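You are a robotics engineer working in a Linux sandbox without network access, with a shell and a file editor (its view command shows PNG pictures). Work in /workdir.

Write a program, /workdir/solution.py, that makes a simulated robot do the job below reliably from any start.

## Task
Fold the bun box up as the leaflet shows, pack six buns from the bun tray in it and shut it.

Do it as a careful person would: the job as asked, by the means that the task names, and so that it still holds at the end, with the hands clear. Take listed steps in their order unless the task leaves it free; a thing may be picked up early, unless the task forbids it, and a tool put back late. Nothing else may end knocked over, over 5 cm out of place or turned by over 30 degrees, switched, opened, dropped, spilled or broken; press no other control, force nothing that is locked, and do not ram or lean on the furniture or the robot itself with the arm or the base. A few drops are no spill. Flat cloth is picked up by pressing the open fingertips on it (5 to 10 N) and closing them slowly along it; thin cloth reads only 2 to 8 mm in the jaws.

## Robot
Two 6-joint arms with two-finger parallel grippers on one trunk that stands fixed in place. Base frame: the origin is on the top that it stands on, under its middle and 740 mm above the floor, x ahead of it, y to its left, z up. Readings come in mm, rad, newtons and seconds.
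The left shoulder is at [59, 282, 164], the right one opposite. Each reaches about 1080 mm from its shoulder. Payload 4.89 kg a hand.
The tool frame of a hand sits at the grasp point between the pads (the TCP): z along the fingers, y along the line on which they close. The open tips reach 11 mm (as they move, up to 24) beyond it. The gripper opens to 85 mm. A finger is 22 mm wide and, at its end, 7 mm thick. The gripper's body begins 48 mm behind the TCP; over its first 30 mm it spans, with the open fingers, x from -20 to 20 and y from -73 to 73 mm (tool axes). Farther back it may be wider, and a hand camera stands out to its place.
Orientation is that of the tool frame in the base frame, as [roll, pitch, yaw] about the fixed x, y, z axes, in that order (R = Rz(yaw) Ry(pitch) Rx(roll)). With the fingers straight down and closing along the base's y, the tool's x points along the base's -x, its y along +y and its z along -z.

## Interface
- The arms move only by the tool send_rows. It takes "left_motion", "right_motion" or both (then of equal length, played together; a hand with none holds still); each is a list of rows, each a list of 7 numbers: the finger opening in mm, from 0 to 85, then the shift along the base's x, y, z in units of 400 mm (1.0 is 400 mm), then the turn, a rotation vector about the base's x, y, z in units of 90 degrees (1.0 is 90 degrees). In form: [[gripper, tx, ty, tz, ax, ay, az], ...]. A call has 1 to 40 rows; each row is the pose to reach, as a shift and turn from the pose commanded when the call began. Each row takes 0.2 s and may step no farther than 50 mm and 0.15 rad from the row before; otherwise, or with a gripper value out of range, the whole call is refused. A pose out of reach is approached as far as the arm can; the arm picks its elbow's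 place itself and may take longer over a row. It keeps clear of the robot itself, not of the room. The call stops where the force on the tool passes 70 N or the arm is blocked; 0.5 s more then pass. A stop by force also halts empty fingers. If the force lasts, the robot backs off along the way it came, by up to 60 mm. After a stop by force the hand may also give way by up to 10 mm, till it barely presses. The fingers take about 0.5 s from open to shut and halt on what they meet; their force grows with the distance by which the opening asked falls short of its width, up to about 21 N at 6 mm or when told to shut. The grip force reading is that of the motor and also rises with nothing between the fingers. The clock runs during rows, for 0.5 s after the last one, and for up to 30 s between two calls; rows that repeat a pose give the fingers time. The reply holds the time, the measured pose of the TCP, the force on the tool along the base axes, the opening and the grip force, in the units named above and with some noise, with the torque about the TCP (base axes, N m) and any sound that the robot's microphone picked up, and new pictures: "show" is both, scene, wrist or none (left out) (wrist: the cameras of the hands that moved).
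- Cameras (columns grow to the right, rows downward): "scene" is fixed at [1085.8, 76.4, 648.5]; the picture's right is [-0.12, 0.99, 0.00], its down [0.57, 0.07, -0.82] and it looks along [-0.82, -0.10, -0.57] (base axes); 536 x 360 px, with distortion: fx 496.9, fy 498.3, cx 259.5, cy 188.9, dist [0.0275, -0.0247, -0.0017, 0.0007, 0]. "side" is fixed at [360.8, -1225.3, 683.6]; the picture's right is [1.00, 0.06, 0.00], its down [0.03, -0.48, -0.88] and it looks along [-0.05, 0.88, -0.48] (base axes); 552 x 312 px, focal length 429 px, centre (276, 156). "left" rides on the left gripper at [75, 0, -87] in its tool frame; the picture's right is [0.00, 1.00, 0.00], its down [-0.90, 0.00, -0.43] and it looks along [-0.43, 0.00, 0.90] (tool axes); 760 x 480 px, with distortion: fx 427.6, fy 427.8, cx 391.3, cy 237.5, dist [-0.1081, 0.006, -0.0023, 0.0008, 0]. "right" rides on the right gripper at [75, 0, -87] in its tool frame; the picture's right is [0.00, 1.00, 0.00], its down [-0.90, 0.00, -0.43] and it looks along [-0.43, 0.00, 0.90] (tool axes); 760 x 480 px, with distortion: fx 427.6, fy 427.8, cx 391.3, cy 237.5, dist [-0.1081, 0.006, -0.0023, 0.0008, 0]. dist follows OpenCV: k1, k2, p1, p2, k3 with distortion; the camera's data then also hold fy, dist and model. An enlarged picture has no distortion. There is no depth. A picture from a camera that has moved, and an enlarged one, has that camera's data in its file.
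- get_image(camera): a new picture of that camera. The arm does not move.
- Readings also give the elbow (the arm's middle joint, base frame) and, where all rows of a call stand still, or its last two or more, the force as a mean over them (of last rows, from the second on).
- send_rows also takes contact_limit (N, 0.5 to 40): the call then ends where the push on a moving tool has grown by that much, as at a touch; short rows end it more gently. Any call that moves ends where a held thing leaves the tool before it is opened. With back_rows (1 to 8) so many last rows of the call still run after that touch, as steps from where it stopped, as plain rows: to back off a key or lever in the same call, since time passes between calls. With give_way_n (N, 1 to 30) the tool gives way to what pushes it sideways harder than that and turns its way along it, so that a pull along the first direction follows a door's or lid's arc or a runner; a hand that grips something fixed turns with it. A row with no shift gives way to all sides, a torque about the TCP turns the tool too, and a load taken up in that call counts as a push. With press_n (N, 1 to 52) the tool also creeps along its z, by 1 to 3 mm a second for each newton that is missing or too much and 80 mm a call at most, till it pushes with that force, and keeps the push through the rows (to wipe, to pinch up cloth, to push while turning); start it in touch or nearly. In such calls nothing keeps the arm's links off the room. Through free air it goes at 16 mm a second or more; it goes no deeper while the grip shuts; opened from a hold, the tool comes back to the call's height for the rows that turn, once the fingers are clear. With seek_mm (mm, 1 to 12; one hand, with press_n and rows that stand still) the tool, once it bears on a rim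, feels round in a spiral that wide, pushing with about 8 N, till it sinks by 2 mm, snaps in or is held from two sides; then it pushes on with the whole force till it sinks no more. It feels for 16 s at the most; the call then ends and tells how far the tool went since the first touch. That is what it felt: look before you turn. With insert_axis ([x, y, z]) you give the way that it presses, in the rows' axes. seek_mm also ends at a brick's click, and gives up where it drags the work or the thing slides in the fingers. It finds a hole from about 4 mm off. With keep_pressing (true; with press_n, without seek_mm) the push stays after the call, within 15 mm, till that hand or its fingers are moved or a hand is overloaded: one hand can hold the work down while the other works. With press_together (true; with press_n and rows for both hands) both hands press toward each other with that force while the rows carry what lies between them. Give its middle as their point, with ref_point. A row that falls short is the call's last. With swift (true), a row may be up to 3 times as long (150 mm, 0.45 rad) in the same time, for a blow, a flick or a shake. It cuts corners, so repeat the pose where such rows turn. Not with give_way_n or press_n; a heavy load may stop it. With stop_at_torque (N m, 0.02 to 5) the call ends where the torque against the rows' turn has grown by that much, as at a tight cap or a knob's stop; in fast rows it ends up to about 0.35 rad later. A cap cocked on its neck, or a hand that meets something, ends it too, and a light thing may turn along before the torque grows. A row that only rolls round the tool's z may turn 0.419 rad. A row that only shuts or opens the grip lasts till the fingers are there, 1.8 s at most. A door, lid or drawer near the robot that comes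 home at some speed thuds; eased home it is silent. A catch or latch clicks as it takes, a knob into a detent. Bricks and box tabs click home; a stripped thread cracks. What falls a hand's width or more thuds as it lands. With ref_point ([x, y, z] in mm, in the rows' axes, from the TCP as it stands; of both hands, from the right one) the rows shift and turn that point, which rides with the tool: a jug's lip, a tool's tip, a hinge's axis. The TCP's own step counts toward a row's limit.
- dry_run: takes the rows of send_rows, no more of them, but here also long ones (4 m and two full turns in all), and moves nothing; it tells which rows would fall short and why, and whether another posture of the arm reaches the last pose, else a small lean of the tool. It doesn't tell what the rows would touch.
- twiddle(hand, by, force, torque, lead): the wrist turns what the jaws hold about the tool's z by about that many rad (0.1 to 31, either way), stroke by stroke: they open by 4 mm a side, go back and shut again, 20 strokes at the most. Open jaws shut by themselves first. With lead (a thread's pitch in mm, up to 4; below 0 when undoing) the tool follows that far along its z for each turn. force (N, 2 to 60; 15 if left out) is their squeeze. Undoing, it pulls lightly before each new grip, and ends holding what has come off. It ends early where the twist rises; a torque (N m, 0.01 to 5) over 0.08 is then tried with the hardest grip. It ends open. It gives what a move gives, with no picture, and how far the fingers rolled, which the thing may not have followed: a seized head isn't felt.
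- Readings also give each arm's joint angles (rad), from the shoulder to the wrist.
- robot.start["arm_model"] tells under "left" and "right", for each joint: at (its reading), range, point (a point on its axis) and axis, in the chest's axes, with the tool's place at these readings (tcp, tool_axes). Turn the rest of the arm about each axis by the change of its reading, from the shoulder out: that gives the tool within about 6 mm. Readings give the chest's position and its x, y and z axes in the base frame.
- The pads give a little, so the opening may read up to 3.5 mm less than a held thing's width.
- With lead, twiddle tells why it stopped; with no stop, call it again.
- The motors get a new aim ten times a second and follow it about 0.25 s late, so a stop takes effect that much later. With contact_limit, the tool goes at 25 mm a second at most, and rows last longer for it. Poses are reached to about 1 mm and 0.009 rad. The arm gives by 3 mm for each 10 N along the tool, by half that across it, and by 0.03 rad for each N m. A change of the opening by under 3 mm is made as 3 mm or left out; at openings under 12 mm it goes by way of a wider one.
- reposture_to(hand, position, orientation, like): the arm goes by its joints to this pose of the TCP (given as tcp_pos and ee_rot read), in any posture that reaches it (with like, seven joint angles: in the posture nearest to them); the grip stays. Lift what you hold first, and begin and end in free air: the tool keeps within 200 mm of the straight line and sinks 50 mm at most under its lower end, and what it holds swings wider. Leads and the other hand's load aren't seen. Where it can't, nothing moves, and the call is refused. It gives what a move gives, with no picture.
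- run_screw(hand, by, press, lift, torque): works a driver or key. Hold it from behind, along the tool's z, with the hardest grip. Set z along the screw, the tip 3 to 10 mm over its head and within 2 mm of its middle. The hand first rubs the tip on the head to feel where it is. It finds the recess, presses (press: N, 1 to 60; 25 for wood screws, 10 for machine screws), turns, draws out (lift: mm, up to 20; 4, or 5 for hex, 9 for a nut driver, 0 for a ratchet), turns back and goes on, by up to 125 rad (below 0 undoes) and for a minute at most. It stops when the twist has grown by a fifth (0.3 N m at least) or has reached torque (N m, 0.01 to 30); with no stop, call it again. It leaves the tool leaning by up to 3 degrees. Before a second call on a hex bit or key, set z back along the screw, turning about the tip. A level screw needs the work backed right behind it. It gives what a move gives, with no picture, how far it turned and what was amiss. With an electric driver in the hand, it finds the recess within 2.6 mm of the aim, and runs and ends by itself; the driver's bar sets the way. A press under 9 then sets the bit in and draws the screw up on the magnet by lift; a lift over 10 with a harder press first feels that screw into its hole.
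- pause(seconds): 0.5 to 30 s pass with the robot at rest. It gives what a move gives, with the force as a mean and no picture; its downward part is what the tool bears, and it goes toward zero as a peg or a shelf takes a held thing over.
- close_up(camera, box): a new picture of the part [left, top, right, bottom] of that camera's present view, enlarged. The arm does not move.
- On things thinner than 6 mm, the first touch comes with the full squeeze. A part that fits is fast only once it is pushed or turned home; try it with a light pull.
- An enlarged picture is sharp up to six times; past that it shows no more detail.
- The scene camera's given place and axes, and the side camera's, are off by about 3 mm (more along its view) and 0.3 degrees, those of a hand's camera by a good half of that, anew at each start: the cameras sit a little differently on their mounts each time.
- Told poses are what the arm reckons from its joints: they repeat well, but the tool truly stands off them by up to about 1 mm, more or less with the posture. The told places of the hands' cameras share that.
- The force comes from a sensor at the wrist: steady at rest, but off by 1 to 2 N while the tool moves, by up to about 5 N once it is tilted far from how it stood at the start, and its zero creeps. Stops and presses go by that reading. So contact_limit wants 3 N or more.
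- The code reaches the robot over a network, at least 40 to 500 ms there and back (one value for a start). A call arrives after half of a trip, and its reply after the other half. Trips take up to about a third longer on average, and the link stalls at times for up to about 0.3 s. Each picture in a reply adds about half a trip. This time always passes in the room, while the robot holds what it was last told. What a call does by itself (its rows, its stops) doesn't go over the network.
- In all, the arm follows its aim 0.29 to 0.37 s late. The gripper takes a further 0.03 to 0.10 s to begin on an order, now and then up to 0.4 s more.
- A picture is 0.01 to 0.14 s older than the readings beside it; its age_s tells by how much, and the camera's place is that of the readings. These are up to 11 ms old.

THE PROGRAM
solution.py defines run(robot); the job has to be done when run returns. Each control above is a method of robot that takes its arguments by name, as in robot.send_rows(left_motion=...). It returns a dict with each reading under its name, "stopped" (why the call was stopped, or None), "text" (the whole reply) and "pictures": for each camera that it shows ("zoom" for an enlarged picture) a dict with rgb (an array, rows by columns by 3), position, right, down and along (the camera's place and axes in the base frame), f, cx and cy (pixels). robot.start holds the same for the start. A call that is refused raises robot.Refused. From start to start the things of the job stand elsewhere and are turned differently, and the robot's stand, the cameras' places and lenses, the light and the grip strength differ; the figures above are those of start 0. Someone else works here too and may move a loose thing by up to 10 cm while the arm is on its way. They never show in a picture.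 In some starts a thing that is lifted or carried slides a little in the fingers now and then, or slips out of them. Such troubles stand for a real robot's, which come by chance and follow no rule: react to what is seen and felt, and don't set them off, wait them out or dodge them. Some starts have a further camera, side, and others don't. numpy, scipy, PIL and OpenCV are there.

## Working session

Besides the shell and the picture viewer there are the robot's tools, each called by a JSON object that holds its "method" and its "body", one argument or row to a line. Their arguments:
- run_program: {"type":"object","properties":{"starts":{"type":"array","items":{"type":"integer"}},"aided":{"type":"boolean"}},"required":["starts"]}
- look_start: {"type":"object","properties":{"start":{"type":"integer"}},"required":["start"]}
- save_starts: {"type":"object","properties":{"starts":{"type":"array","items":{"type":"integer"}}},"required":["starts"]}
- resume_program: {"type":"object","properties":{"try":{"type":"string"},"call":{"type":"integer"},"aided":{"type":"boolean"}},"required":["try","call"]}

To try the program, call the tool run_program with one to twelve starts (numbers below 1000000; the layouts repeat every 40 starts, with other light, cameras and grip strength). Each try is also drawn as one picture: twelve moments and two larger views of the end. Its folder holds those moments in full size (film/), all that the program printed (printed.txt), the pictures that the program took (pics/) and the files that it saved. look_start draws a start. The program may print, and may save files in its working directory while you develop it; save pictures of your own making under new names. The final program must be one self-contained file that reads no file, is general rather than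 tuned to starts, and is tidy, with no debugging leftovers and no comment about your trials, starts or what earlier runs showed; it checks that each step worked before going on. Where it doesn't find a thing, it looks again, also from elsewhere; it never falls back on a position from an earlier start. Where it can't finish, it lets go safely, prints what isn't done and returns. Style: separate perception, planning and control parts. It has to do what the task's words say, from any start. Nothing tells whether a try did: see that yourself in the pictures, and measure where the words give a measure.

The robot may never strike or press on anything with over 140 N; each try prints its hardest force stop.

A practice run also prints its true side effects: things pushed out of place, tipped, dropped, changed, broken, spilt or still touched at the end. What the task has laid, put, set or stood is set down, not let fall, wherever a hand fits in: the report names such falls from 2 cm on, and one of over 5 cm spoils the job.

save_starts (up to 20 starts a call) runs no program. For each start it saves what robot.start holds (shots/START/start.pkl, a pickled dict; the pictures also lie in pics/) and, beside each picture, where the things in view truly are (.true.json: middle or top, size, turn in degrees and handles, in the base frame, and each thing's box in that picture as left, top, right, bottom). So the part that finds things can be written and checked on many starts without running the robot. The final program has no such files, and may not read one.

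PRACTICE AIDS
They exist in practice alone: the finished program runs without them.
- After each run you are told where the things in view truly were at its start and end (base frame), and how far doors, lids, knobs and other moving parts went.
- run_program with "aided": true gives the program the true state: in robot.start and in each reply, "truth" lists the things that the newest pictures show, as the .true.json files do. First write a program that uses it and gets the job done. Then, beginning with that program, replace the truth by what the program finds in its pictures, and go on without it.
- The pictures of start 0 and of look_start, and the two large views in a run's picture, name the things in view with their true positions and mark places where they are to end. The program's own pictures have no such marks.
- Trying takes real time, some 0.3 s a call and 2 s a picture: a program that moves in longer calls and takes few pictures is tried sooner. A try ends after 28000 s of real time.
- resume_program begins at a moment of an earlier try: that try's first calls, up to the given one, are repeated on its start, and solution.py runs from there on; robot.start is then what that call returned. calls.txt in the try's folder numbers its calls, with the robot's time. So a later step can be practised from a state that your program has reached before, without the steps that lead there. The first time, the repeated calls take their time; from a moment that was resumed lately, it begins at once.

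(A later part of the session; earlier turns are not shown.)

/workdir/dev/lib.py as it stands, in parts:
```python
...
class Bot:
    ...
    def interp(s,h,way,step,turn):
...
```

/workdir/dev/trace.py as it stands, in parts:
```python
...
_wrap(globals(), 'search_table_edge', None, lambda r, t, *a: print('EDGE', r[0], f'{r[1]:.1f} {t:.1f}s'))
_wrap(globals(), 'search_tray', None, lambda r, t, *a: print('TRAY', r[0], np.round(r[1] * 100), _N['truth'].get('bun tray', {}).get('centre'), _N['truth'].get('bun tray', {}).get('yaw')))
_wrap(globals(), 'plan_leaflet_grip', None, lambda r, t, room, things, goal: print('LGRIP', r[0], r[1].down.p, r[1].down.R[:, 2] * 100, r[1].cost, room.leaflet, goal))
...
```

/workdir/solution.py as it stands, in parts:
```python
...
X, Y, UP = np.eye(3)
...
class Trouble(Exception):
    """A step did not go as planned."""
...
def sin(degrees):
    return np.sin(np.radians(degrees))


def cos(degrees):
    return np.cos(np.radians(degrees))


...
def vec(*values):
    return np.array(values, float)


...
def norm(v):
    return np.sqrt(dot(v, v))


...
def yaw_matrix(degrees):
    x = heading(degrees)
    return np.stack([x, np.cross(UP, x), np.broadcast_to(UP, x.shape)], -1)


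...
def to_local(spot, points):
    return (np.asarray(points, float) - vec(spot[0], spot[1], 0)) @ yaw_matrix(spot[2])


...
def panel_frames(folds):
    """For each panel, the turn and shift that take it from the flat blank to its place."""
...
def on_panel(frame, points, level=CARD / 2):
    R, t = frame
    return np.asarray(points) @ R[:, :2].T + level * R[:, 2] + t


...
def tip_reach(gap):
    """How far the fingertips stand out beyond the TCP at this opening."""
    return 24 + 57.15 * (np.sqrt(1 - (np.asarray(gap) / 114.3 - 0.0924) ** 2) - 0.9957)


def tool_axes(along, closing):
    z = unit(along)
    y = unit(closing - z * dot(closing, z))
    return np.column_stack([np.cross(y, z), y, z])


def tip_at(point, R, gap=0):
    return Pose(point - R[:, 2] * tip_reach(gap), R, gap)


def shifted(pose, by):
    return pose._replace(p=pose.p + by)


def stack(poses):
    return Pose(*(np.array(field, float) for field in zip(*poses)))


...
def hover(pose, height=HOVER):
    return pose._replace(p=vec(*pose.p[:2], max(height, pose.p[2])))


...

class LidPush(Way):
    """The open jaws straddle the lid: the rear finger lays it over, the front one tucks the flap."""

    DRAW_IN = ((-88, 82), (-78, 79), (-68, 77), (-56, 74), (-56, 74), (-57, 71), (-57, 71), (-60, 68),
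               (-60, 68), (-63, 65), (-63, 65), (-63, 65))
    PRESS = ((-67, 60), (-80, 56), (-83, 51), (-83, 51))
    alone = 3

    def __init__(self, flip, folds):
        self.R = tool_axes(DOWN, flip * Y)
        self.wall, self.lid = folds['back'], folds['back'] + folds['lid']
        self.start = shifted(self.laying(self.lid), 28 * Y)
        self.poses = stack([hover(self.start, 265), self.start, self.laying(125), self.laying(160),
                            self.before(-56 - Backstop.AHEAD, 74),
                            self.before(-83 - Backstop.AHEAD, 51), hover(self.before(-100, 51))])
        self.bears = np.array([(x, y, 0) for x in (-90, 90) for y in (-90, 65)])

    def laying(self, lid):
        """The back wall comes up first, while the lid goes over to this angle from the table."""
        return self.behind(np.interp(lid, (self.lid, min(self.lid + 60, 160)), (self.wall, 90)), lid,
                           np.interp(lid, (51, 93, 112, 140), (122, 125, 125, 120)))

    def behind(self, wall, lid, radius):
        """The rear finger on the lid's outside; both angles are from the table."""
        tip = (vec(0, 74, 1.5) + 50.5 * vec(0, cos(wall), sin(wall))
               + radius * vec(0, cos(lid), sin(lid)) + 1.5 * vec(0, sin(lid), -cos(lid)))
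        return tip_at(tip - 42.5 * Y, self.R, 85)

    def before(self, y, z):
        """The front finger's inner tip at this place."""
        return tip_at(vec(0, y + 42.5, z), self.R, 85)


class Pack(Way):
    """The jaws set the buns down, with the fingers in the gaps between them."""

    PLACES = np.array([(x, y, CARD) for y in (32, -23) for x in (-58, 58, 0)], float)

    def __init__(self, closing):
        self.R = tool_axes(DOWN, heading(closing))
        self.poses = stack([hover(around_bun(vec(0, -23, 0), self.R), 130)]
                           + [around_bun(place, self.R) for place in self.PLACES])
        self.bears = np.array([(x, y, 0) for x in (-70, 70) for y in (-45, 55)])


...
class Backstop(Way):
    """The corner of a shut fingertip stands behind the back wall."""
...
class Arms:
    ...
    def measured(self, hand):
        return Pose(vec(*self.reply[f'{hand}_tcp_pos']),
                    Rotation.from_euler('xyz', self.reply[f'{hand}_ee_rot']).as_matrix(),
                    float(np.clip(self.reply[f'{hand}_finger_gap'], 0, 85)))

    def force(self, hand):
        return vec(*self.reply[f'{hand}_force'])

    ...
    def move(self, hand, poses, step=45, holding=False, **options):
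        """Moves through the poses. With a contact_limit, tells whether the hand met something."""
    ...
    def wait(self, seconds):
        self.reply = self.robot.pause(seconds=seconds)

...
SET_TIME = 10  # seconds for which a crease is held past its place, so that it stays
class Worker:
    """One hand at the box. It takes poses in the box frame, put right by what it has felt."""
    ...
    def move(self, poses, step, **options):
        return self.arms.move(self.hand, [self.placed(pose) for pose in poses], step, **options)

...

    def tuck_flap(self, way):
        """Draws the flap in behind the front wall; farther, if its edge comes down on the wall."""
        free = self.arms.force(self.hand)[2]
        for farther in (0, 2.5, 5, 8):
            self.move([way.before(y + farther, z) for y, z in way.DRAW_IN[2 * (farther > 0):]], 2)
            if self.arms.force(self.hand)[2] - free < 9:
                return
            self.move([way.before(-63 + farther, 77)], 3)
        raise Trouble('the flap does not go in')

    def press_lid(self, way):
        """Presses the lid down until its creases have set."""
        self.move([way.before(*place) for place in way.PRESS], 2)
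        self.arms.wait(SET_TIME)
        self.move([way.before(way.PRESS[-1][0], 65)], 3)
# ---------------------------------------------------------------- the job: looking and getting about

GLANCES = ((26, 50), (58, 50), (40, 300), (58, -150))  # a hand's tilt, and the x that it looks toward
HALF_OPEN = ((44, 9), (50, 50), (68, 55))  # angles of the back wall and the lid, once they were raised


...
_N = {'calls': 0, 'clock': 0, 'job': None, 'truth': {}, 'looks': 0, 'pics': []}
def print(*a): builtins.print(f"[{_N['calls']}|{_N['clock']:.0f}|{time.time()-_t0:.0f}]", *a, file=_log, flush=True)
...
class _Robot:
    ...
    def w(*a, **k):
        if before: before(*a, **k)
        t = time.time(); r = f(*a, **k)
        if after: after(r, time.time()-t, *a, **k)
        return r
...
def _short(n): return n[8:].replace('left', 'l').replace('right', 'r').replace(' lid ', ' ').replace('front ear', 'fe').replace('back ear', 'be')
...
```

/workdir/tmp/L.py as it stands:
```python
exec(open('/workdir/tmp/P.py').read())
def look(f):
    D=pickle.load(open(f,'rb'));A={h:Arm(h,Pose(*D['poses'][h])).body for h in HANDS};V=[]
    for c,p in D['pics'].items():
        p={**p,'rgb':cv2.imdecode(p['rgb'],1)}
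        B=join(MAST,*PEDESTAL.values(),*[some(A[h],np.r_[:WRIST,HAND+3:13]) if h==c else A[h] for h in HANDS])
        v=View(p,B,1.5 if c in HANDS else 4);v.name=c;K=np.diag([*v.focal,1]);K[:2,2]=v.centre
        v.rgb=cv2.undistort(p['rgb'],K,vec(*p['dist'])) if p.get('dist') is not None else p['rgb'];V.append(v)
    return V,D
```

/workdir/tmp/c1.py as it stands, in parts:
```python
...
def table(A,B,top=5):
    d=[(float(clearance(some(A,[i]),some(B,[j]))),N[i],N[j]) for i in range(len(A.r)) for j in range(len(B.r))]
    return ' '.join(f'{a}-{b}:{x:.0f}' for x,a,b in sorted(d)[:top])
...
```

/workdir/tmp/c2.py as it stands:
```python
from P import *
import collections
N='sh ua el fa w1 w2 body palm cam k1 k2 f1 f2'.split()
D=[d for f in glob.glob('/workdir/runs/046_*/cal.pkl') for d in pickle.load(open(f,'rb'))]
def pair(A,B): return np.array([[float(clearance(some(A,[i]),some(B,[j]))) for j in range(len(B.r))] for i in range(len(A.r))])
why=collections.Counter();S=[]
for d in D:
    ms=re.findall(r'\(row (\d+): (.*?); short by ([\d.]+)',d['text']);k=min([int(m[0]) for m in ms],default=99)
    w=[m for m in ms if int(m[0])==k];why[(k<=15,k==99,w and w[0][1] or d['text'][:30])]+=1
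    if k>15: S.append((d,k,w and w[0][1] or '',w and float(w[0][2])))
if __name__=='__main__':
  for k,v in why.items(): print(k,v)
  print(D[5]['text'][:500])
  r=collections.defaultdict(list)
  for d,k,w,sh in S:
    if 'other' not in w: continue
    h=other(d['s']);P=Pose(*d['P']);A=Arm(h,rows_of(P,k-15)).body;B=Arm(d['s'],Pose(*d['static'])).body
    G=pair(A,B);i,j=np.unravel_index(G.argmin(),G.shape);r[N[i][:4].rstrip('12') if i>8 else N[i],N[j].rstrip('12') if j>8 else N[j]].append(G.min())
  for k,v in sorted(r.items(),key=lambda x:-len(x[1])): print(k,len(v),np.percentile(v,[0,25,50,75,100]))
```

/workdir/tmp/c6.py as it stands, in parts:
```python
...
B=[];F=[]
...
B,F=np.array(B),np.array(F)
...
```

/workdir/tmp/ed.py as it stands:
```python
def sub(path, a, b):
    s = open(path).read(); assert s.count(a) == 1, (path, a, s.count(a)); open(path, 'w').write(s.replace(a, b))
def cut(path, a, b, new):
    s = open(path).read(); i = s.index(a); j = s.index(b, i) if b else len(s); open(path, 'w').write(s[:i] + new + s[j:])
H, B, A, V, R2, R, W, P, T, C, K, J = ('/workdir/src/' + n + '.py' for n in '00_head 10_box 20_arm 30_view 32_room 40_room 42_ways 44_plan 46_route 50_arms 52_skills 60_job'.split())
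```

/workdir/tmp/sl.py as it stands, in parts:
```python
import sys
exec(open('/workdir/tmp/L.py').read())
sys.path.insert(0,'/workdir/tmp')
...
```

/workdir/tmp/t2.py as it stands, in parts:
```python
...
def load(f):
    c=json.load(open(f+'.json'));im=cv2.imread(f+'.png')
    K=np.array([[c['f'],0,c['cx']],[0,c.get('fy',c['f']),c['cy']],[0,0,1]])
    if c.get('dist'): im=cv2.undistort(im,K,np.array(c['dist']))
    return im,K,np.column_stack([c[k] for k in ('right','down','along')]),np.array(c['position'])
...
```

View /workdir/tmp/o.png

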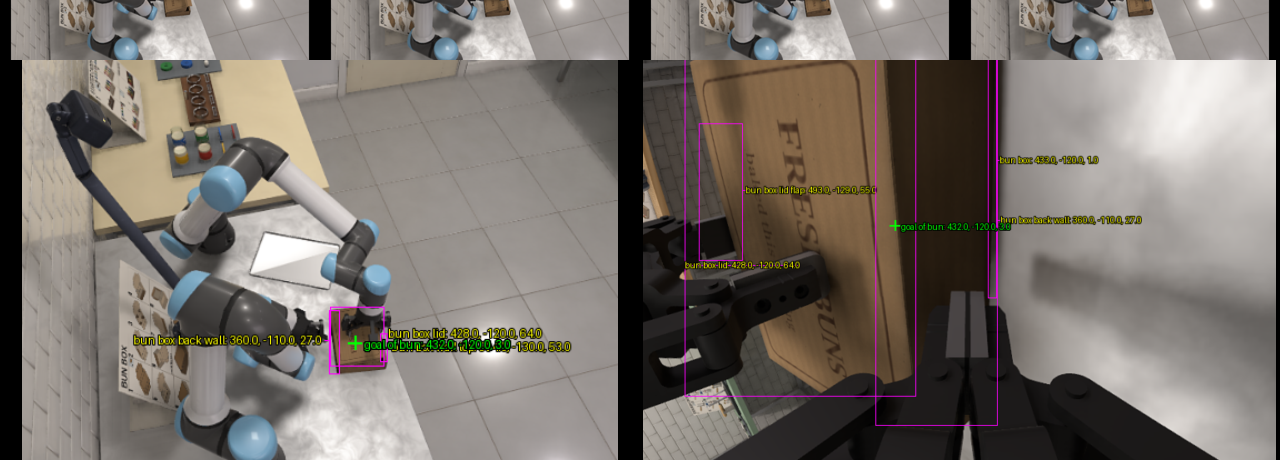

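```bash
cd /workdir/tmp && python3 - <<'E'
from ed import *
cut(W,'class LidPush(Way):','class Pack(Way):','''class LidPush(Way):
    """The open jaws straddle the lid: the rear finger lays it over, the front one tucks the flap.

    The paths give the inner corners of the front and the rear fingertip as (y, z, y, z).
    """

    DRAW_IN = ((-88, 83, -3, 83), (-78, 78.5, 2, 80), (-68, 74, 6, 78.5), (-57, 69.5, 8, 77.5))
    DIP = ((-57, 69.5, 8, 77.5), (-57.5, 65, 7, 72.5), (-58.5, 60, 6, 67), (-58.5, 60, 6, 67))
    RELEASE = ((-63, 61, 6, 67), (-68, 62, 6, 67), (-73, 63, 6, 67), (-78.5, 63, 6, 67))
    PRESS = ((-80, 58, 5, 60), (-81, 53, 4, 52), (-81, 53, 4, 52))
    alone = 3

    def __init__(self, flip, folds):
        self.flip, self.wall, self.lid = flip, folds['back'], folds['back'] + folds['lid']
        self.start = shifted(self.laying(self.lid), 28 * Y)
        pushed = [shifted(self.straddling(*place), -Backstop.AHEAD * Y)
                  for place in (self.DRAW_IN[-1], self.DIP[-1], self.PRESS[-1])]
        self.poses = stack([hover(self.start, 265), self.start, self.laying(125), self.laying(160),
                            *pushed, hover(pushed[-1])])
        self.bears = np.array([(x, y, 0) for x in (-90, 90) for y in (-90, 65)])

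    def laying(self, lid):
        """The back wall comes up first, while the lid goes over to this angle from the table."""
        wall = np.interp(lid, (self.lid, min(self.lid + 60, 160)), (self.wall, 90))
        radius = np.interp(lid, (51, 93, 112, 140), (122, 125, 125, 120))
        y = 74 + 50.5 * cos(wall) + radius * cos(lid) + 1.5 * sin(lid)
        z = 1.5 + 50.5 * sin(wall) + radius * sin(lid) - 1.5 * cos(lid)
        return self.straddling(y - 85, z, y, z)

    def straddling(self, *corners):
        front, rear = vec(0, *corners[:2]), vec(0, *corners[2:])
        R = tool_axes(np.cross(rear - front, X), self.flip * (rear - front))
        return tip_at((front + rear) / 2, R, min(85, norm(rear - front)))


''')
cut(K,'    def tuck_flap(self, way):','    def press_lid','''    def straddle(self, way, places, farther=0):
        self.move([way.straddling(y + farther, *rest) for y, *rest in places], 2)

    def tuck_flap(self, way):
        """Draws the flap in and dips it behind the front wall; farther in, if it meets the wall's top."""
        free = self.arms.force(self.hand)[2]
        self.straddle(way, way.DRAW_IN)
        for farther in (0, 3, 6):
            self.straddle(way, way.DIP, farther)
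            if self.arms.force(self.hand)[2] - free < 15:
                return self.straddle(way, way.RELEASE)
            self.straddle(way, way.DIP[:1], farther)
        raise Trouble('the flap does not go in')

''')
s=open(K).read();s=s[:s.index('    def press_lid')]+'''    def press_lid(self, way):
        """Presses the lid down until its creases have set."""
        free = self.arms.force(self.hand)[2]
        for place in way.PRESS:
            self.straddle(way, [place])
            if self.arms.force(self.hand)[2] - free > 10:
                raise Trouble('the lid does not go down')
        self.arms.wait(SET_TIME)
        self.move([shifted(way.straddling(*way.PRESS[-1]), 14 * UP)], 3)
'''
open(K,'w').write(s)
E
cd /workdir; cat > dev/e35.py <<'E'
def _truth(w, tag):
    arms = w.arms
    T = {}; box = None; job = _N['job']; buns = []
    for cam in ('scene', 'side', 'left', 'right'):
        try: r = arms.robot.r.get_image(camera=cam); _N['calls'] += 1
        except Exception: continue
        for t in r.get('truth', []):
            if t['name'] == 'bun box': box = vec(*t['centre'][:2], t['yaw'])
            if 'now' in t and any(k in t['name'] for k in ('flap', 'back wall', 'box lid')): T[_short(t['name'])] = t['now']
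        if box is not None and 'lid flap' in T and 'back wall' in T and 'lid' in T: break
    if box is None or len(T) < 3: return print('T', tag, box, T)
    fr = panel_frames({'back': T['back wall'], 'lid': T['lid'], 'flap': T['lid flap']})
    tip = on_panel(fr['flap'], [(0, 305.5)])[0]; edge = on_panel(fr['flap'], [(0, 263)])[0]
    m = arms.measured(w.hand); f = sorted([to_local(box, m.p + tip_reach(m.gap) * m.R[:, 2] + s * m.gap / 2 * m.R[:, 1])[1:] for s in (1, -1)], key=lambda v: v[0])
    print('T', tag, 'box', to_local(w.spot, box * (1, 1, 0))[:2], T['back wall'], T['lid'], T['lid flap'], 'edge', edge[1:], 'tip', tip[1:], 'fingers', *f, 'F', arms.force(w.hand) @ yaw_matrix(w.spot[2]))
_straddle = Worker.straddle
def straddle(self, way, places, farther=0):
    for p in places: _straddle(self, way, [p], farther); _truth(self, p)
Worker.straddle = straddle
E
./mkd 055_start202 364 && cat dev/e35.py >> solution.py
```

```text
RESUME = {'call': 364, 'spot': [449.8, -114.2, 82.2], 'folds': {'left wall': 91.0, 'left front ear': 86.0, 'left back ear': 86.0, 'right wall': 91.0, 
```

{"method": "resume_program", "body": {
  "try": "055_start202",
  "call": 364,
  "aided": true
}}

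```text
start 202: the program ran to its end; ended at 1018 s after 71 calls; force stops 0; side effects: none; picture: runs/057_start202/film.png
truly, at the start (base frame, mm): bun box middle [398.0, -159.0, 2.0], turned 87.0 degrees; bun middle [301.0, 208.0, 18.0], turned 84.0 degrees; bun box inside top [396.0, -159.0, 3.0], turned 87.0 degrees; bun middle [221.0, 249.0, 18.0], turned -50.0 degrees; bun middle [423.0, 247.0, 18.0], turned 151.0 degrees; bun middle [343.0, 288.0, 18.0], turned 17.0 degrees; bun middle [381.0, 167.0, 18.0], turned -142.0 degrees; bun middle [263.0, 329.0, 18.0], turned -117.0 degrees; bun box right front ear middle [504.0, -39.0, 2.0], turned to -0.0 degrees (shut 90.0, open 0.0); bun box inner wall middle [555.0, -166.0, 2.0], turned to -0.0 degrees (shut 90.0, open 0.0); bun box wall top middle [526.0, -165.0, 2.0], turned to -0.0 degrees (shut 90.0, open 0.0); bun box front wall middle [498.0, -164.0, 2.0], turned to -0.0 degrees (shut 90.0, open 0.0); bun box right side middle [404.0, -34.0, 2.0], turned to 0.0 degrees (shut 90.0, open 0.0); bun box left front ear middle [492.0, -288.0, 2.0], turned to -0.0 degrees (shut 90.0, open 0.0); bun box right back ear middle [305.0, -30.0, 2.0], turned to 0.0 degrees (shut 90.0, open 0.0); bun box back wall middle [298.0, -154.0, 2.0], turned to -0.0 degrees (shut 90.0, open 0.0)
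truly, at the end (base frame, mm): bun box middle [419.0, -118.0, 2.0], turned 82.0 degrees; bun middle [379.0, -169.0, 17.0], turned 148.0 degrees; bun box inside top [417.0, -117.0, 3.0], turned 82.0 degrees; bun middle [396.0, -53.0, 17.0], turned 79.0 degrees; bun middle [388.0, -111.0, 17.0], turned 84.0 degrees; bun middle [439.0, -177.0, 17.0], turned -38.0 degrees; bun middle [455.0, -64.0, 17.0], turned 151.0 degrees; bun middle [446.0, -122.0, 17.0], turned 172.0 degrees; bun box wall top middle [489.0, -128.0, 53.0], turned to 84.2 degrees (shut 90.0, open 0.0); bun box front wall middle [493.0, -128.0, 27.0], turned to 89.5 degrees (shut 90.0, open 0.0); bun box inner wall middle [486.0, -127.0, 28.0], turned to 95.0 degrees (shut 90.0, open 0.0); bun box lid flap middle [481.0, -127.0, 27.0], turned to 85.7 degrees (shut 90.0, open 0.0); bun box lid middle [412.0, -117.0, 50.0], turned to 94.1 degrees (shut 90.0, open 0.0); bun box right lid wing middle [428.0, -24.0, 31.0], turned to 92.6 degrees (shut 90.0, open 0.0); bun box right side middle [433.0, -20.0, 27.0], turned to 89.9 degrees (shut 90.0, open 0.0); bun box left front ear middle [479.0, -197.0, 27.0], turned to 89.6 degrees (shut 90.0, open 0.0)
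truly, parts that move: bun box right front ear turns from 90 (shut) to 0 (open) degrees: -0 at the start, -0 to 89.6 on the way, 89.6 at the end; bun box inner wall turns from 90 (shut) to 0 (open) degrees: -0 at the start, -0 to 95 on the way, 95 at the end; bun box wall top turns from 90 (shut) to 0 (open) degrees: -0 at the start, -0 to 84.2 on the way, 84.2 at the end; bun box front wall turns from 90 (shut) to 0 (open) degrees: -0 at the start, -0 to 89.5 on the way, 89.5 at the end; bun box right side turns from 90 (shut) to 0 (open) degrees: 0 at the start, 0 to 89.9 on the way, 89.9 at the end; bun box left front ear turns from 90 (shut) to 0 (open) degrees: -0 at the start, -0 to 89.6 on the way, 89.6 at the end; bun box right back ear turns from 90 (shut) to 0 (open) degrees: 0 at the start, 0 to 90 on the way, 89.5 at the end; bun box back wall turns from 90 (shut) to 0 (open) degrees: -0 at the start, -0 to 90.5 on the way, 87.6 at the end
```

```bash
cd /workdir; grep -E "\] (T |offset|Trying|rather|look)" runs/057_start202/log.txt | sed "s/[()',]//g" | cut -c16-200
```

```text
ok1 fit [ 448.8 -111.6   82. ] share 0.93 sd 2.0 ERR [-0.2  1.4  0. ] tilt 0 0.3s {l side: 90.0 l fe: 89.6 l be: 86.7 l wing: 92.2 wall top: 84.2 inner wall: 95.0 front wall: 89.5 back 
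ok2 fit [ 401.5 -113.    81.9] share 0.91 sd 3.5 ERR [ 1.5  1.  -0.1] tilt 0 0.3s {l side: 89.6 l fe: 89.6 l be: 86.3 l wing: 92.2 wall top: 84.2 inner wall: 95.0 front wall: 89.5 back 
ok3 fit [ 399.3 -114.3   81.7] share 0.96 sd 2.1 ERR [-0.7 -0.3 -0.3] tilt 0 0.4s {lid flap: 53.2 lid: 9.1 r wing: 92.6 l wing: 92.2 back wall: 44.4 r be: 86.6 l be: 86.3 r side: 89.9}
-88 83 -3 83 box [ -0.3 -16.9] 90.5 68.1 55.1 edge [-55.4 102.5] tip [-90.7  79. ] fingers [-85.8  83. ] [-0.8 83.1] F [0.6 0.8 1.4]
 -78 78.5 2 80 box [ -0.3 -16.9] 90.3 69.3 68.1 edge [-56.1 100.3] tip [-84.7  68.8] fingers [-76.6  78.3] [ 3.  79.7] F [-0.9 -0.2  1.1]
 -68 74 6 78.5 box [ -0.3 -16.9] 89.8 71.1 84.9 edge [-56.7  97.3] tip [-74.1  58.6] fingers [-67.   74.5] [ 7.7 78.6] F [-0.4 -1.8  1.6]
 -57 69.5 8 77.5 box [ -0.3 -16.9] 89.3 72.3 110.9 edge [-56.8  95.7] tip [-54.9  53.3] fingers [-56.   71.1] [ 8.4 78.5] F [-0.4 -4.1  1.4]
 -57 69.5 8 77.5 box [ -0.3 -16.9] 89.3 72.4 111.3 edge [-56.9  95.5] tip [-54.7  53. ] fingers [-55.6  70.8] [ 8.3 78.2] F [-0.3 -3.8  1.6]
 -57.5 65 7 72.5 box [ -0.3 -16.9] 89.3 74.5 112.4 edge [-58.4  90.6] tip [-53.8  48.4] fingers [-55.8  66. ] [ 8.1 73. ] F [-0.1 -3.6  1.7]
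 -58.5 60 6 67 box [ -0.3 -16.9] 89.7 76.5 111.3 edge [-60.2  85. ] tip [-54.7  42.9] fingers [-57.6  62.2] [ 7.2 69.9] F [ 1.  -2.7  6.6]
 -58.5 60 6 67 box [ -0.3 -16.9] 89.6 76.7 111.1 edge [-60.2  84.8] tip [-54.7  42.7] fingers [-57.7  62. ] [ 7.1 69.7] F [ 0.8 -2.6  6.6]
 -63 61 6 67 box [ -0.3 -16.9] 90.4 76.3 102.8 edge [-61.1  83.9] tip [-61.5  41.4] fingers [-61.6  62.2] [ 8.4 68.9] F [ 0.4 -0.1  3.5]
 -68 62 6 67 box [ -0.2 -17.9] 90.0 77.2 97.4 edge [-61.1  82.7] tip [-65.1  40.4] fingers [-64.4  62.6] [10.2 68.2] F [1.  3.3 3.5]
 -73 63 6 67 box [  0.1 -19.9] 89.3 77.6 96.5 edge [-60.3  83.4] tip [-65.2  41.2] fingers [-68.3  64.1] [12.  68.6] F [0.7 3.1 2.7]
 -78.5 63 6 67 box [ -0.9 -20. ] 88.7 78.7 95.7 edge [-60.   82.2] tip [-65.1  40. ] fingers [-73.3  63.4] [11.6 67.7] F [-0.1  3.3  2.5]
 -80 58 5 60 box [ -0.9 -20. ] 88.7 85.6 92.9 edge [-62.7  65.7] tip [-64.7  23.3] fingers [-74.6  57.8] [10.3 60.3] F [-0.2  2.3  2.4]
 -81 53 4 52 box [ -0.9 -20. ] 88.6 93.0 86.9 edge [-63.2  48.1] tip [-64.3   5.6] fingers [-75.8  53.3] [ 9.2 52.4] F [-0.8  2.1  2.4]
 -81 53 4 52 box [ -0.9 -20. ] 88.5 93.1 86.8 edge [-63.1  48.1] tip [-64.3   5.6] fingers [-75.7  53.2] [ 9.3 52.3] F [-0.1  1.6  2.2]
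ook4 fit [ 418.1 -116.4   81.7] share 0.96 sd 1.9 ERR [-0.9  1.6 -0.3] tilt 0 0.5s {wall top: 84.2 lid: 94.1 back wall: 87.6 lid flap: 85.7 inner wall: 95.0 front wall: 89.5 r be: 89.5 
ook4 fit [ 419.7 -117.    81.8] share 0.79 sd 2.8 ERR [ 0.7  1.  -0.2] tilt 0 0.3s {wall top: 84.2 lid: 94.1 back wall: 87.6 lid flap: 85.7 inner wall: 95.0 front wall: 89.5 r be: 89.5 
ather 1.00
```

```bash
cd /workdir/tmp && python3 - <<'E'
from ed import *
cut(W,'    DRAW_IN = ((-88, 83','    alone = 3','''    DRAW_IN = ((-88, 83, -3, 83), (-78, 79.5, 2, 82), (-68, 77, 6, 81.5), (-58, 73, 8, 80.5))
    DIP = ((-58, 73, 8, 80.5), (-58.5, 67, 7, 74), (-59.5, 61.5, 6, 67), (-59.5, 61.5, 6, 67))
    RELEASE = ((-64, 62, 6, 67), (-69, 63, 6, 67), (-74, 64, 6, 67), (-78.5, 64, 6, 67))
    PRESS = ((-80, 60, 5, 60), (-81, 57, 4, 53), (-81, 57, 4, 53))
''')
E
cd /workdir
for a in "200 33 37" "207 35 39" "212 34 38" "220 292 296" "221 11 15" "212 506 520"; do set -- $a; echo == $1; ./lg 055_start$1 $2 $3 | cut -c1-330; done; sed -n 1,60p tmp/c6.py
```

```text
== 200
34 LEAFLET [-160. -1.7 52.3] 0.6 7.9s
34 PLANNED 13 True cost 1495 205s
34 PLAN right wall right cost 54 lean 0 (array([-30. ,39.8,24.9]),24) [187.9 -232.1 12.8]
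35 travel l 21 [-19.5 45.6 130.9] F [-0.9,0.7,0.3] g 0.0 23.9 left hand out of reach,approached as far as the arm can: row 19 (row 19: the arm would meet the other arm; short by 14.0 mm and 0.035 rad)
35 Trying again: the left hand: out of reach.
36 lift l 3 [-19.5 46. 161.3] F [-0.5,0.7,-0.7] g 0.0 23.7 
== 207
35 LEAFLET [-230.5 42.4 36.9] 0.6 7.9s
35 PLANNED 13 True cost 995 133s
35 PLAN right wall left cost 16 lean 0 (array([-55. ,-35. ,26.5]),12) [225.2 -56.5 27.3]
36 travel l 22 [222.8 25.1 225.7] F [-0.1,-0.5,0.7] O[0,-2,-5] g 0.0 16.4 
37 travel l 8 [184.4 -18.8 189.7] F [0.4,0.1,0.6] O[0,-2,-5] g 0.0 15.8 left hand out of reach,approached as far as the arm can: row 5 (row 5: the arm would meet the other arm; short by 11.0 mm and 0.087 rad)
37 Trying again: the left hand: out of reach.
38 lift l 3 [184.4 -18.6 191.6] F [0.2,0.1,-0.1] O[1,-2,-5] g 0.0 16.2 left hand out of reach,approached as far as the arm can: row 1 (row 1: the arm would meet the other arm; short by 4.0 mm and 0.0 rad)
38 Trying again: the left hand: out of reach.
39 lift l 3 [184.5 -18.6 191.6] F [0.1,-0.1,0.1] O[1,-2,-5] g 0.0 16.5 left hand out of reach,approached as far as the arm can: row 1 (row 1: the arm would meet the other arm; short by 6.0 mm and 0.0 rad)
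39 Trying again: the left hand: out of reach.
== 212
34 travel l 22 [212.4 42.1 201.8] F [0.4,0.4,0.1] g 0.0 34.6 
35 travel l 5 [168.9 35.5 174.5] F [-0.3,0.9,0.0] g 0.0 34.6 
36 travel r 40 [117.3 -64.7 425.9] F [-0.3,-0.1,0.1] g 0.0 35.1 right hand out of reach,approached as far as the arm can: row 15 (row 15: the arm would meet the other arm; short by 6.0 mm and 0.035 rad)
36 Trying again: the right hand: out of reach.
37 lift l 3 [168.6 35.4 204.8] F [-0.1,0.7,-0.4] g 0.0 34.4 
== 220
292 look38 fit [8. -210.1 254.1] share 0.95 sd 2.1 ERR [-1. -0.1 0.1] tilt 0 0.3s {l side: 91.5,l fe: 89.6,l be: 83.9,wall top: 81.5,inner wall: 97.6,front wall: 89.5,r fe: 89.6}
292 PLAN left wing left cost 198 lean 0 (array([25. ,234.1,22.4]),36) [11.2 -217.3 256.3]
293 travel l 7 [-158. 220.3 174.6] F [0.7,1.0,0.4] g 0.0 33.7 
294 travel r 30 [-68. 134. 349.1] F [-1.1,-0.3,-0.3] g 0.0 32.5 right hand out of reach,approached as far as the arm can: row 29 (row 29: the arm would meet the other arm; short by 23.0 mm and 0.122 rad)
294 Trying again: the right hand: out of reach.
295 lift l 3 [-158.1 220.6 175.7] F [0.6,0.7,0.3] g 0.0 32.3 left hand out of reach,approached as far as the arm can: row 1 (row 1: the arm would meet the other arm; short by 5.0 mm and 0.0 rad)
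295 Trying again: the left hand: out of reach.
296 lift l 3 [-158.1 220.6 175.6] F [0.6,0.5,0.3] g 0.0 32.7 left hand out of reach,approached as far as the arm can: row 1 (row 1: the arm would meet the other arm; short by 6.0 mm and 0.0 rad)
296 Trying again: the left hand: out of reach.
== 221
11 look4 fit [268. -155.4 34.2] share 0.91 sd 1.6 ERR [1. -0.4 0.2] tilt 0 1.6s {}
11 TRAY [486. 150. 162.] [83. 82. 82. 80. 84. 85.] [483.0,147.0,6.0] -18.0
11 LEAFLET [-151.6 94.4 65.8] 0.5 46.2s
11 EDGE [300.9 -307.9 44.3] 127.0 18.5s
11 PLANNED 13 True cost 1046 196s
11 PLAN right wall left cost 11 lean 0 (array([-55. ,5. ,26.5]),12) [268. -155.4 34.2]
12 travel l 23 [214.9 33.9 200.9] F [0.3,0.6,0.0] O[-2,0,-3] g 0.0 27.3 
13 travel l 6 [186.7 12.1 184.4] F [-0.1,0.2,0.6] g 0.0 27.2 left hand out of reach,approached as far as the arm can: row 3 (row 3: the arm would meet the other arm; short by 8.0 mm and 0.052 rad)
13 Trying again: the left hand: out of reach.
14 lift l 3 [186.8 12.2 184.6] F [0.1,0.6,0.7] g 0.0 27.1 left hand out of reach,approached as far as the arm can: row 1 (row 1: the arm would meet the other arm; short by 6.0 mm and 0.0 rad)
14 Trying again: the left hand: out of reach.
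15 lift l 3 [186.8 12.2 184.6] F [0.1,0.3,0.7] g 0.0 27.0 left hand out of reach,approached as far as the arm can: row 1 (row 1: the arm would meet the other arm; short by 6.0 mm and 0.0 rad)
15 Trying again: the left hand: out of reach.
== 212
506 travel r 22 [174.1 301.5 336.4] F [0.9,-0.2,-0.2] g 85.3 0.0 
506 LGRIP right [-190.1 132.5 265.] [42.3 -12.6 -89.7] 55.25 [-237.6 64.6 49.8] [-191.3 126. 48.5]
507 travel r 34 [-66.6 -479. 349.7] F [1.3,-0.4,-1.3] g 66.3 0.1 
508 travel r 14 [-299.9 -658.1 349.8] F [2.0,0.2,-1.9] g 66.3 0.0 
509 take_edge r 17 [-300.5 -657.6 265.2] F [2.0,-0.2,-1.9] g 66.3 0.0 
510 grip r 3 [-300.8 -657. 266.6] F [1.6,0.0,3.7] g 11.6 43.0 
511 slide_leaflet r 12 [-353.7 -599. 267.] F [0.0,-2.2,3.7] g 11.6 42.6 
512 grip r 3 [-353.6 -598.2 268.3] F [1.6,-0.1,-2.0] g 66.3 0.1 right hand out of reach,approached as far as the arm can: row 1 (row 1: the arm cant take that pose from this posture; short by 0.0 mm and 0.052 rad)
512 Trying again: the right hand: out of reach.
513 travel l 3 [-322.7 383. 287.8] F [-0.2,0.1,0.2] g 85.3 0.0 
514 travel r 29 [-44. -293.5 346.4] F [0.7,-0.3,-0.9] g 85.3 0.1 
515 travel r 25 [171.3 300.6 333.2] F [0.2,0.1,-0.5] g 85.3 0.1 
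518 glances l 4 [-312.7 275.6 313.3] F [1.1,0.4,1.3] g 85.3 0.0 
519 glances r 4 [124.9 206.7 360.5] F [0.4,-1.1,0.7] g 85.3 0.1 
from c2 import *
from scipy.optimize import least_squares
def frames(hand,pose):
    z=pose.R[...,2];wrist,sw,ahead,n,f=wrist_axes(hand,pose.p,z);b=Arm(hand,pose).body
    base,elbow,first,centre=SHOULDER[hand],b.a[3],b.b[3],b.b[5]
    u,v=unit(elbow-base),unit(first-elbow);s=SIDE[hand]
    return np.array([[base,n,UP,ahead],[base,n,u,s*np.cross(n,u)],[elbow,n,v,s*np.cross(n,v)],[first,n,f,s*np.cross(n,f)],[centre,f,z,s*np.cross(f,z)],[pose.p,z,pose.R[:,0],pose.R[:,1]]])
B=[];F=[]
for d,k,w,sh in S:
    h=other(d['s']);P=Pose(*d['P']);st=frames(d['s'],Pose(*d['static']))
    at=lambda i:frames(h,Pose(P.p[0]+(P.p[1]-P.p[0])*i,P.R[0],P.gap[0]))
    if 'other' in w: B.append((at(k-15-min(sh/4,1)),st))
    elif k==99: F+=[(at(23),st)]
B,F=np.array(B),np.array(F)
def dist(D,links,x):
    v=x.reshape(-1,5);fr=D[:,:,links]
    A=fr[...,0,:]+v[:,0,None]*fr[...,1,:]+v[:,1,None]*fr[...,2,:];E=fr[...,0,:]+v[:,2,None]*fr[...,1,:]+v[:,3,None]*fr[...,2,:]
    a,u,b,w2=A[:,0,:,None],(E-A)[:,0,:,None],A[:,1,None],(E-A)[:,1,None];w=a-b
    uu,vv,uv,uw,vw=dot(u,u)+1e-6,dot(w2,w2)+1e-6,dot(u,w2),dot(u,w),dot(w2,w)
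    s=np.clip((uv*vw-vv*uw)/(1.000001*uu*vv-uv*uv),0,1);t=np.clip((uv*s+vw)/vv,0,1);s=np.clip((uv*t-uw)/uu,0,1)
    return norm(w+s[...,None]*u-t[...,None]*w2)-v[:,4,None]-v[:,4]
M={'chain':dict(sh=(0,0,0,138,0,70),ua=(1,138,0,7,425,75),fa=(2,7,0,7,392,55),w1=(3,0,0,133,0,50),w2=(4,-100,0,0,0,42),w3=(5,-242,0,-142,0,42),h=(5,-142,0,-60,0,45)),
 'geoms':dict(sh=(0,38,0,150,0,85),ua=(1,138,0,138,425,75),el=(2,20,0,145,0,95),fa=(2,7,0,7,392,54),w1=(3,0,0,110,0,62),w2=(4,-122,0,0,0,41),w3=(5,-255,0,-135,0,44),h=(5,-100,0,-70,0,45))}
def fit(name,m):
    names=list(m);links=[v[0] for v in m.values()];X0=np.array([v[1:] for v in m.values()],float).ravel()
    res=lambda x:np.r_[dist(B,links,x).min((1,2)),np.minimum(dist(F,links,x).min((1,2)),0),(x-X0)/40]
    x=X0
    for sc in(6,2): x=least_squares(res,x,loss='soft_l1',f_scale=sc,max_nfev=20).x
    print(name,{n:v for n,v in zip(names,x.reshape(-1,5))})
    G=dist(B,links,x);r=collections.defaultdict(list)
    for g in G: i,j=np.unravel_index(g.argmin(),g.shape);r[tuple(sorted((names[i],names[j])))].append(g.min())
    for k,v in sorted(r.items(),key=lambda x:-len(x[1]))[:14]: print('  ',k,len(v),np.percentile(v,[0,10,50,90,100]))
    print(np.percentile(G.min((1,2)),[0,1,10,50,90,99,100]),np.percentile(dist(F,links,x).min((1,2)),[0,1,5,10,50]))
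    return x
if __name__=='__main__':
    n=list(M)[int(sys.argv[1])];fit(n,M[n])
```

```bash
cd /workdir && cat tmp/c2.py | head -30; ls runs | grep 046; ls dev | tr '\n' ' '; grep -l "dry_run" dev/*.py | tail -2; cd tmp && timeout 300 python3 -c "
from c6 import *
print(len(S),B.shape,F.shape)
print(len({tuple(np.round(d['static'][0])) for d,k,w,sh in S}))
print(collections.Counter(w for d,k,w,sh in S))
print(S[5][0]['text'][:600] if 'text' in S[5][0] else S[5][0].keys())
"
```

```text
from P import *
import collections
N='sh ua el fa w1 w2 body palm cam k1 k2 f1 f2'.split()
D=[d for f in glob.glob('/workdir/runs/046_*/cal.pkl') for d in pickle.load(open(f,'rb'))]
def pair(A,B): return np.array([[float(clearance(some(A,[i]),some(B,[j]))) for j in range(len(B.r))] for i in range(len(A.r))])
why=collections.Counter();S=[]
for d in D:
    ms=re.findall(r'\(row (\d+): (.*?); short by ([\d.]+)',d['text']);k=min([int(m[0]) for m in ms],default=99)
    w=[m for m in ms if int(m[0])==k];why[(k<=15,k==99,w and w[0][1] or d['text'][:30])]+=1
    if k>15: S.append((d,k,w and w[0][1] or '',w and float(w[0][2])))
if __name__=='__main__':
  for k,v in why.items(): print(k,v)
  print(D[5]['text'][:500])
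  r=collections.defaultdict(list)
  for d,k,w,sh in S:
    if 'other' not in w: continue
    h=other(d['s']);P=Pose(*d['P']);A=Arm(h,rows_of(P,k-15)).body;B=Arm(d['s'],Pose(*d['static'])).body
    G=pair(A,B);i,j=np.unravel_index(G.argmin(),G.shape);r[N[i][:4].rstrip('12') if i>8 else N[i],N[j].rstrip('12') if j>8 else N[j]].append(G.min())
  for k,v in sorted(r.items(),key=lambda x:-len(x[1])): print(k,len(v),np.percentile(v,[0,25,50,75,100]))
046_start2
046_start29
046_start6
046_start8
e1.py e10.py e11.py e12.py e13.py e14.py e15.py e16.py e17.py e18.py e19.py e2.py e20.py e21.py e22.py e23.py e24.py e25.py e3.py e30.py e31.py e32.py e33.py e34.py e35.py e4.py e40.py e5.py e6.py e7.py e8.py e9.py kin.py lib.py log.py ops.py ops2.py s1.py s2.py trace.py dev/e40.py
dev/trace.py
1728 (1214, 2, 6, 4, 3) (410, 2, 6, 4, 3)
79
Counter({'the arm would meet the other arm': 1214, '': 410, "the arm would meet the robot's body": 103, "the arm can't take that pose from this posture": 1})
left hand would fall short: row 29, 30, 31, 32, 33, 34, 35, 36, 37, 38 (row 29: the arm would meet the other arm; short by 5.0 mm and 0.0 rad; no clear posture reaches the last pose from here; it does with the tool turned by [-0.07, -0.227, -0.105] rad about the base axes)
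```

```bash
cd /workdir && cat dev/e40.py; cd tmp && python3 c2.py | tail -42
```

```text
def run(robot):
    arms = Arms(robot); rng = np.random.default_rng(1); out = []
    def go(hand, st):
        arms.fly(hand, [Pose(*p) for p in zip(*posed(hand, along_route([stance_of(hand, arms.aim[hand]), vec(*st)]), 85))])
    def probes(hand, n, lo, hi):
        for _ in range(n):
            a = stance_of(hand, arms.aim[hand])
            b = vec(rng.uniform(lo, hi) * -SIDE[hand], rng.uniform(300, 680), rng.uniform(30, 400), *rng.uniform(-.5, .5, 2) * (rng.random() < .7), rng.uniform(-150, 150))
            via = np.r_[a[0], b[1:]]
            S = np.vstack([np.linspace(a, via, 7)[1:], np.linspace(via, b, 35)[1:]])
            poses = [Pose(*p) for p in zip(*posed(hand, S, 40))]
            if max(norm(rotation_between(arms.aim[hand], p)) for p in poses) > 3: continue
            try: t = robot.dry_run(**{f'{hand}_motion': as_rows(arms.aim[hand], poses)})['text']
            except robot.Refused as e: continue
            out.append((hand, S, t, {h: tuple(arms.measured(h)) for h in HANDS}))
    w = Pose(vec(330, -60, 420), tool_axes(vec(-1, 0.1, 0.2), Y), 85)
    for t in (58, 90, 115):
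        p = glance('right', arms.aim['right'], t, 0) if t == 58 else glance('right', rest, t, 0)
        if t == 58: rest = arms.aim['right']
        try: arms.fly('right', [p])
        except Trouble: pass
        robot.get_image(camera='right')
    arms.fly('right', [glance('right', rest, 58, 0), rest])
    go('left', (30, 450, 300, 0, 0, 0))
    go('right', (20, 450, 300, 0, 0, 0))
    probes('right', 200, 90, 110)
    go('right', (20, 300, 330, 0, 0, 0)); go('right', (165, 300, 330, 0, 0, 0)); go('right', (165, 420, 330, 0, 0, 0))
    probes('right', 400, 85, 100)
    pickle.dump(out, open('probes.pkl', 'wb'))
('w2', 'w2') 51 [-10.5  -5.9  -4.4  -1.   10.3]
('k', 'w2') 35 [-21.5  -6.7  -2.7  -0.1  11.6]
('cam', 'w2') 34 [-12.6  -6.8  -5.2  -4.2   2. ]
('cam', 'w1') 28 [-2.2  3.4  6.3 10.9 13.7]
('body', 'k') 26 [-40.7 -20.7 -13.1  -8.6  15.1]
('w2', 'w1') 16 [ 6.3  8.1 10.1 12.5 15.3]
('k', 'w1') 15 [-13.3   4.4   9.6  13.3  18.1]
('cam', 'k') 12 [-27.1 -14.   -8.9  -6.3  15.8]
('w2', 'cam') 10 [-11.9  -7.7  -6.1  -2.2  -1. ]
('k', 'cam') 10 [-27.2 -17.3 -10.7  -8.1  -2.7]
('k', 'k') 10 [-21.  -14.8 -11.4  -9.6  -7.5]
('body', 'palm') 8 [-17.8  -9.   -5.7   9.   19.7]
('k', 'palm') 8 [-14.7 -12.3  -9.5  -7.8  -4. ]
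('palm', 'body') 7 [-3.2 10.  22.4 25.8 33.3]
('f', 'body') 7 [-12.1  -5.5  -0.3   7.6  14.7]
('body', 'ua') 6 [-3.3 -1.5  5.2  8.9 13.5]
('f', 'cam') 6 [-29.7 -16.6 -14.7 -14.3  -8.6]
('cam', 'fa') 6 [-9.9 -5.8  2.7 12.2 19.3]
('cam', 'palm') 6 [-23.1 -19.7 -13.8  -8.3  -6.4]
('body', 'w1') 5 [ 7.   9.1 10.6 11.6 12.6]
('cam', 'sh') 5 [ 3.4  5.6  6.7  8.8 11.5]
('el', 'body') 5 [20.6 22.7 25.5 36.8 48.3]
('cam', 'cam') 4 [-21.8 -17.5 -13.9  -8.6   0.4]
('ua', 'w2') 4 [13.8 14.  17.4 21.2 22.2]
('cam', 'f') 4 [-19.1 -18.9 -16.9 -13.8 -10.5]
('k', 'fa') 3 [-0.9  9.9 20.7 22.7 24.7]
('palm', 'k') 3 [-13.8 -11.5  -9.3  -8.4  -7.6]
('k', 'sh') 3 [-7.9 -4.3 -0.8  2.1  4.9]
('f', 'k') 2 [-14.3 -14.1 -13.9 -13.7 -13.5]
('f', 'w1') 2 [ 9.6 13.3 16.9 20.6 24.3]
('ua', 'body') 2 [35.8 38.2 40.6 43.  45.4]
('palm', 'cam') 2 [-13.4 -11.2  -9.   -6.9  -4.7]
('w2', 'palm') 2 [13.4 13.6 13.7 13.9 14.1]
('palm', 'w2') 2 [14.2 15.9 17.5 19.1 20.7]
('fa', 'body') 1 [21.4 21.4 21.4 21.4 21.4]
('w2', 'fa') 1 [-4.3 -4.3 -4.3 -4.3 -4.3]
('cam', 'ua') 1 [23.6 23.6 23.6 23.6 23.6]
('k', 'f') 1 [-14.3 -14.3 -14.3 -14.3 -14.3]
('f', 'palm') 1 [-21.6 -21.6 -21.6 -21.6 -21.6]
('f', 'sh') 1 [6.2 6.2 6.2 6.2 6.2]
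('body', 'el') 1 [45.3 45.3 45.3 45.3 45.3]
('el', 'w2') 1 [13. 13. 13. 13. 13.]
```

```bash
cd /workdir && ./sum 055_start203; ./lg 055_start203 1 2000 'BUNS|Trying|Giving|TRAY|PLAN bun' | cut -c1-250 | head -40; python3 - <<'E'
exec(open('/workdir/tmp/L.py').read())
for r in (200,202,203,207,210,212,220):
  last={}
  for f in sorted(glob.glob(f'/workdir/runs/055_start{r}/look*.pkl')):
    D=pickle.load(open(f,'rb'))
    for t in D['truth']:
        if t['name'] in('bun tray','leaflet') or 'leaf' in t['name']:
            v=(*t['centre'][:2],t['yaw'])
            if t['name'] not in last or norm(np.subtract(v,last[t['name']]))>2: print(r,f[-7:-4],D['call'],t['name'],v)
            last[t['name']]=v
E
```

```text
== start203 [538|997|1707] END >r lwR >r rwR >r lfeR >r lbeL >r rbeR rfeL >r frR rwiL >r lwiR >r flR >r baR@336 buR@355 [bun has been moved.]@358 buRx5@373 [no bun is within reach.]x6@444 [Giving up: no bun is within reach]@532
11 TRAY [394. 114. 156.] [83. 83. 87. 86. 85. 86.] [397.0,115.0,6.0] 156.0
355 PLAN bun right cost 59 lean 0 None [229.2 -135.6 -136.5]
358 BUNS 2 of 6 [([343.0,53.0],2.8),([455.0,103.0],6.7)]
358 Trying again: the bun has been moved.
369 BUNS 0 of 18 []
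373 BUNS 6 of 18 [([461.0,109.0],3.0),([377.0,139.0],0.0),([427.0,23.0],1.4),([345.0,57.0],2.0),([411.0,225.0],2.8),([493.0,191.0],1.0)]
373 PLAN bun right cost 64 lean 0 None [224.7 -136.9 -136.8]
375 BUNS 2 of 6 [([345.0,53.0],2.0),([457.0,105.0],4.1)]
387 PLAN bun right cost 64 lean 0 None [224.7 -136.9 -136.8]
389 BUNS 2 of 6 [([427.0,21.0],1.4),([459.0,105.0],2.2)]
401 PLAN bun right cost 64 lean 0 None [224.7 -136.9 -136.8]
404 BUNS 2 of 6 [([375.0,141.0],2.8),([489.0,189.0],4.1)]
416 PLAN bun right cost 64 lean 0 None [224.7 -136.9 -136.8]
418 BUNS 2 of 6 [([491.0,187.0],3.6),([459.0,107.0],2.2)]
430 PLAN bun right cost 64 lean 0 None [224.7 -136.9 -136.8]
432 BUNS 2 of 6 [([409.0,225.0],2.0),([489.0,193.0],5.0)]
444 Trying again: no bun is within reach.
453 BUNS 5 of 18 [([165.0,-157.0],3.0),([249.0,-81.0],1.4),([241.0,-159.0],4.2),([203.0,-199.0],1.0),([283.0,-121.0],4.0)]
457 BUNS 1 of 18 [([495.0,191.0],2.2)]
457 Trying again: no bun is within reach.
468 BUNS 5 of 18 [([165.0,-159.0],1.0),([249.0,-81.0],1.4),([241.0,-159.0],4.2),([283.0,-121.0],4.0),([203.0,-199.0],1.0)]
472 BUNS 1 of 18 [([493.0,191.0],1.0)]
472 Trying again: no bun is within reach.
483 BUNS 5 of 18 [([165.0,-157.0],3.0),([249.0,-81.0],1.4),([241.0,-159.0],4.2),([201.0,-197.0],3.6),([283.0,-119.0],4.5)]
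487 BUNS 1 of 18 [([493.0,191.0],1.0)]
487 Trying again: no bun is within reach.
498 BUNS 5 of 18 [([165.0,-157.0],3.0),([249.0,-81.0],1.4),([241.0,-159.0],4.2),([201.0,-197.0],3.6),([283.0,-119.0],4.5)]
502 BUNS 1 of 18 [([493.0,191.0],1.0)]
502 Trying again: no bun is within reach.
513 BUNS 5 of 18 [([165.0,-157.0],3.0),([249.0,-81.0],1.4),([241.0,-159.0],4.2),([201.0,-197.0],3.6),([283.0,-121.0],4.0)]
517 BUNS 1 of 18 [([493.0,191.0],1.0)]
517 Trying again: no bun is within reach.
528 BUNS 5 of 18 [([165.0,-157.0],3.0),([249.0,-81.0],1.4),([241.0,-159.0],4.2),([201.0,-197.0],3.6),([283.0,-119.0],4.5)]
532 BUNS 1 of 18 [([495.0,191.0],2.2)]
532 Giving up: no bun is within reach. Not done: buns,lid.
200 001 2 bun tray (431.0, 116.0, 18.0)
200 048 368 bun box leaflet (-238.0, 58.0, 52.0)
202 031 273 bun tray (322.0, 248.0, -117.0)
203 001 2 bun tray (397.0, 115.0, 156.0)
203 045 358 bun tray (420.0, 123.0, 159.0)
207 001 2 bun tray (472.0, 175.0, 172.0)
210 001 2 bun tray (323.0, 81.0, -122.0)
210 047 386 bun box leaflet (-242.0, 121.0, 56.0)
212 001 2 bun tray (332.0, 134.0, -73.0)
212 054 414 bun box leaflet (-308.0, 126.0, 50.0)
220 001 2 bun tray (279.0, 60.0, 172.0)
```

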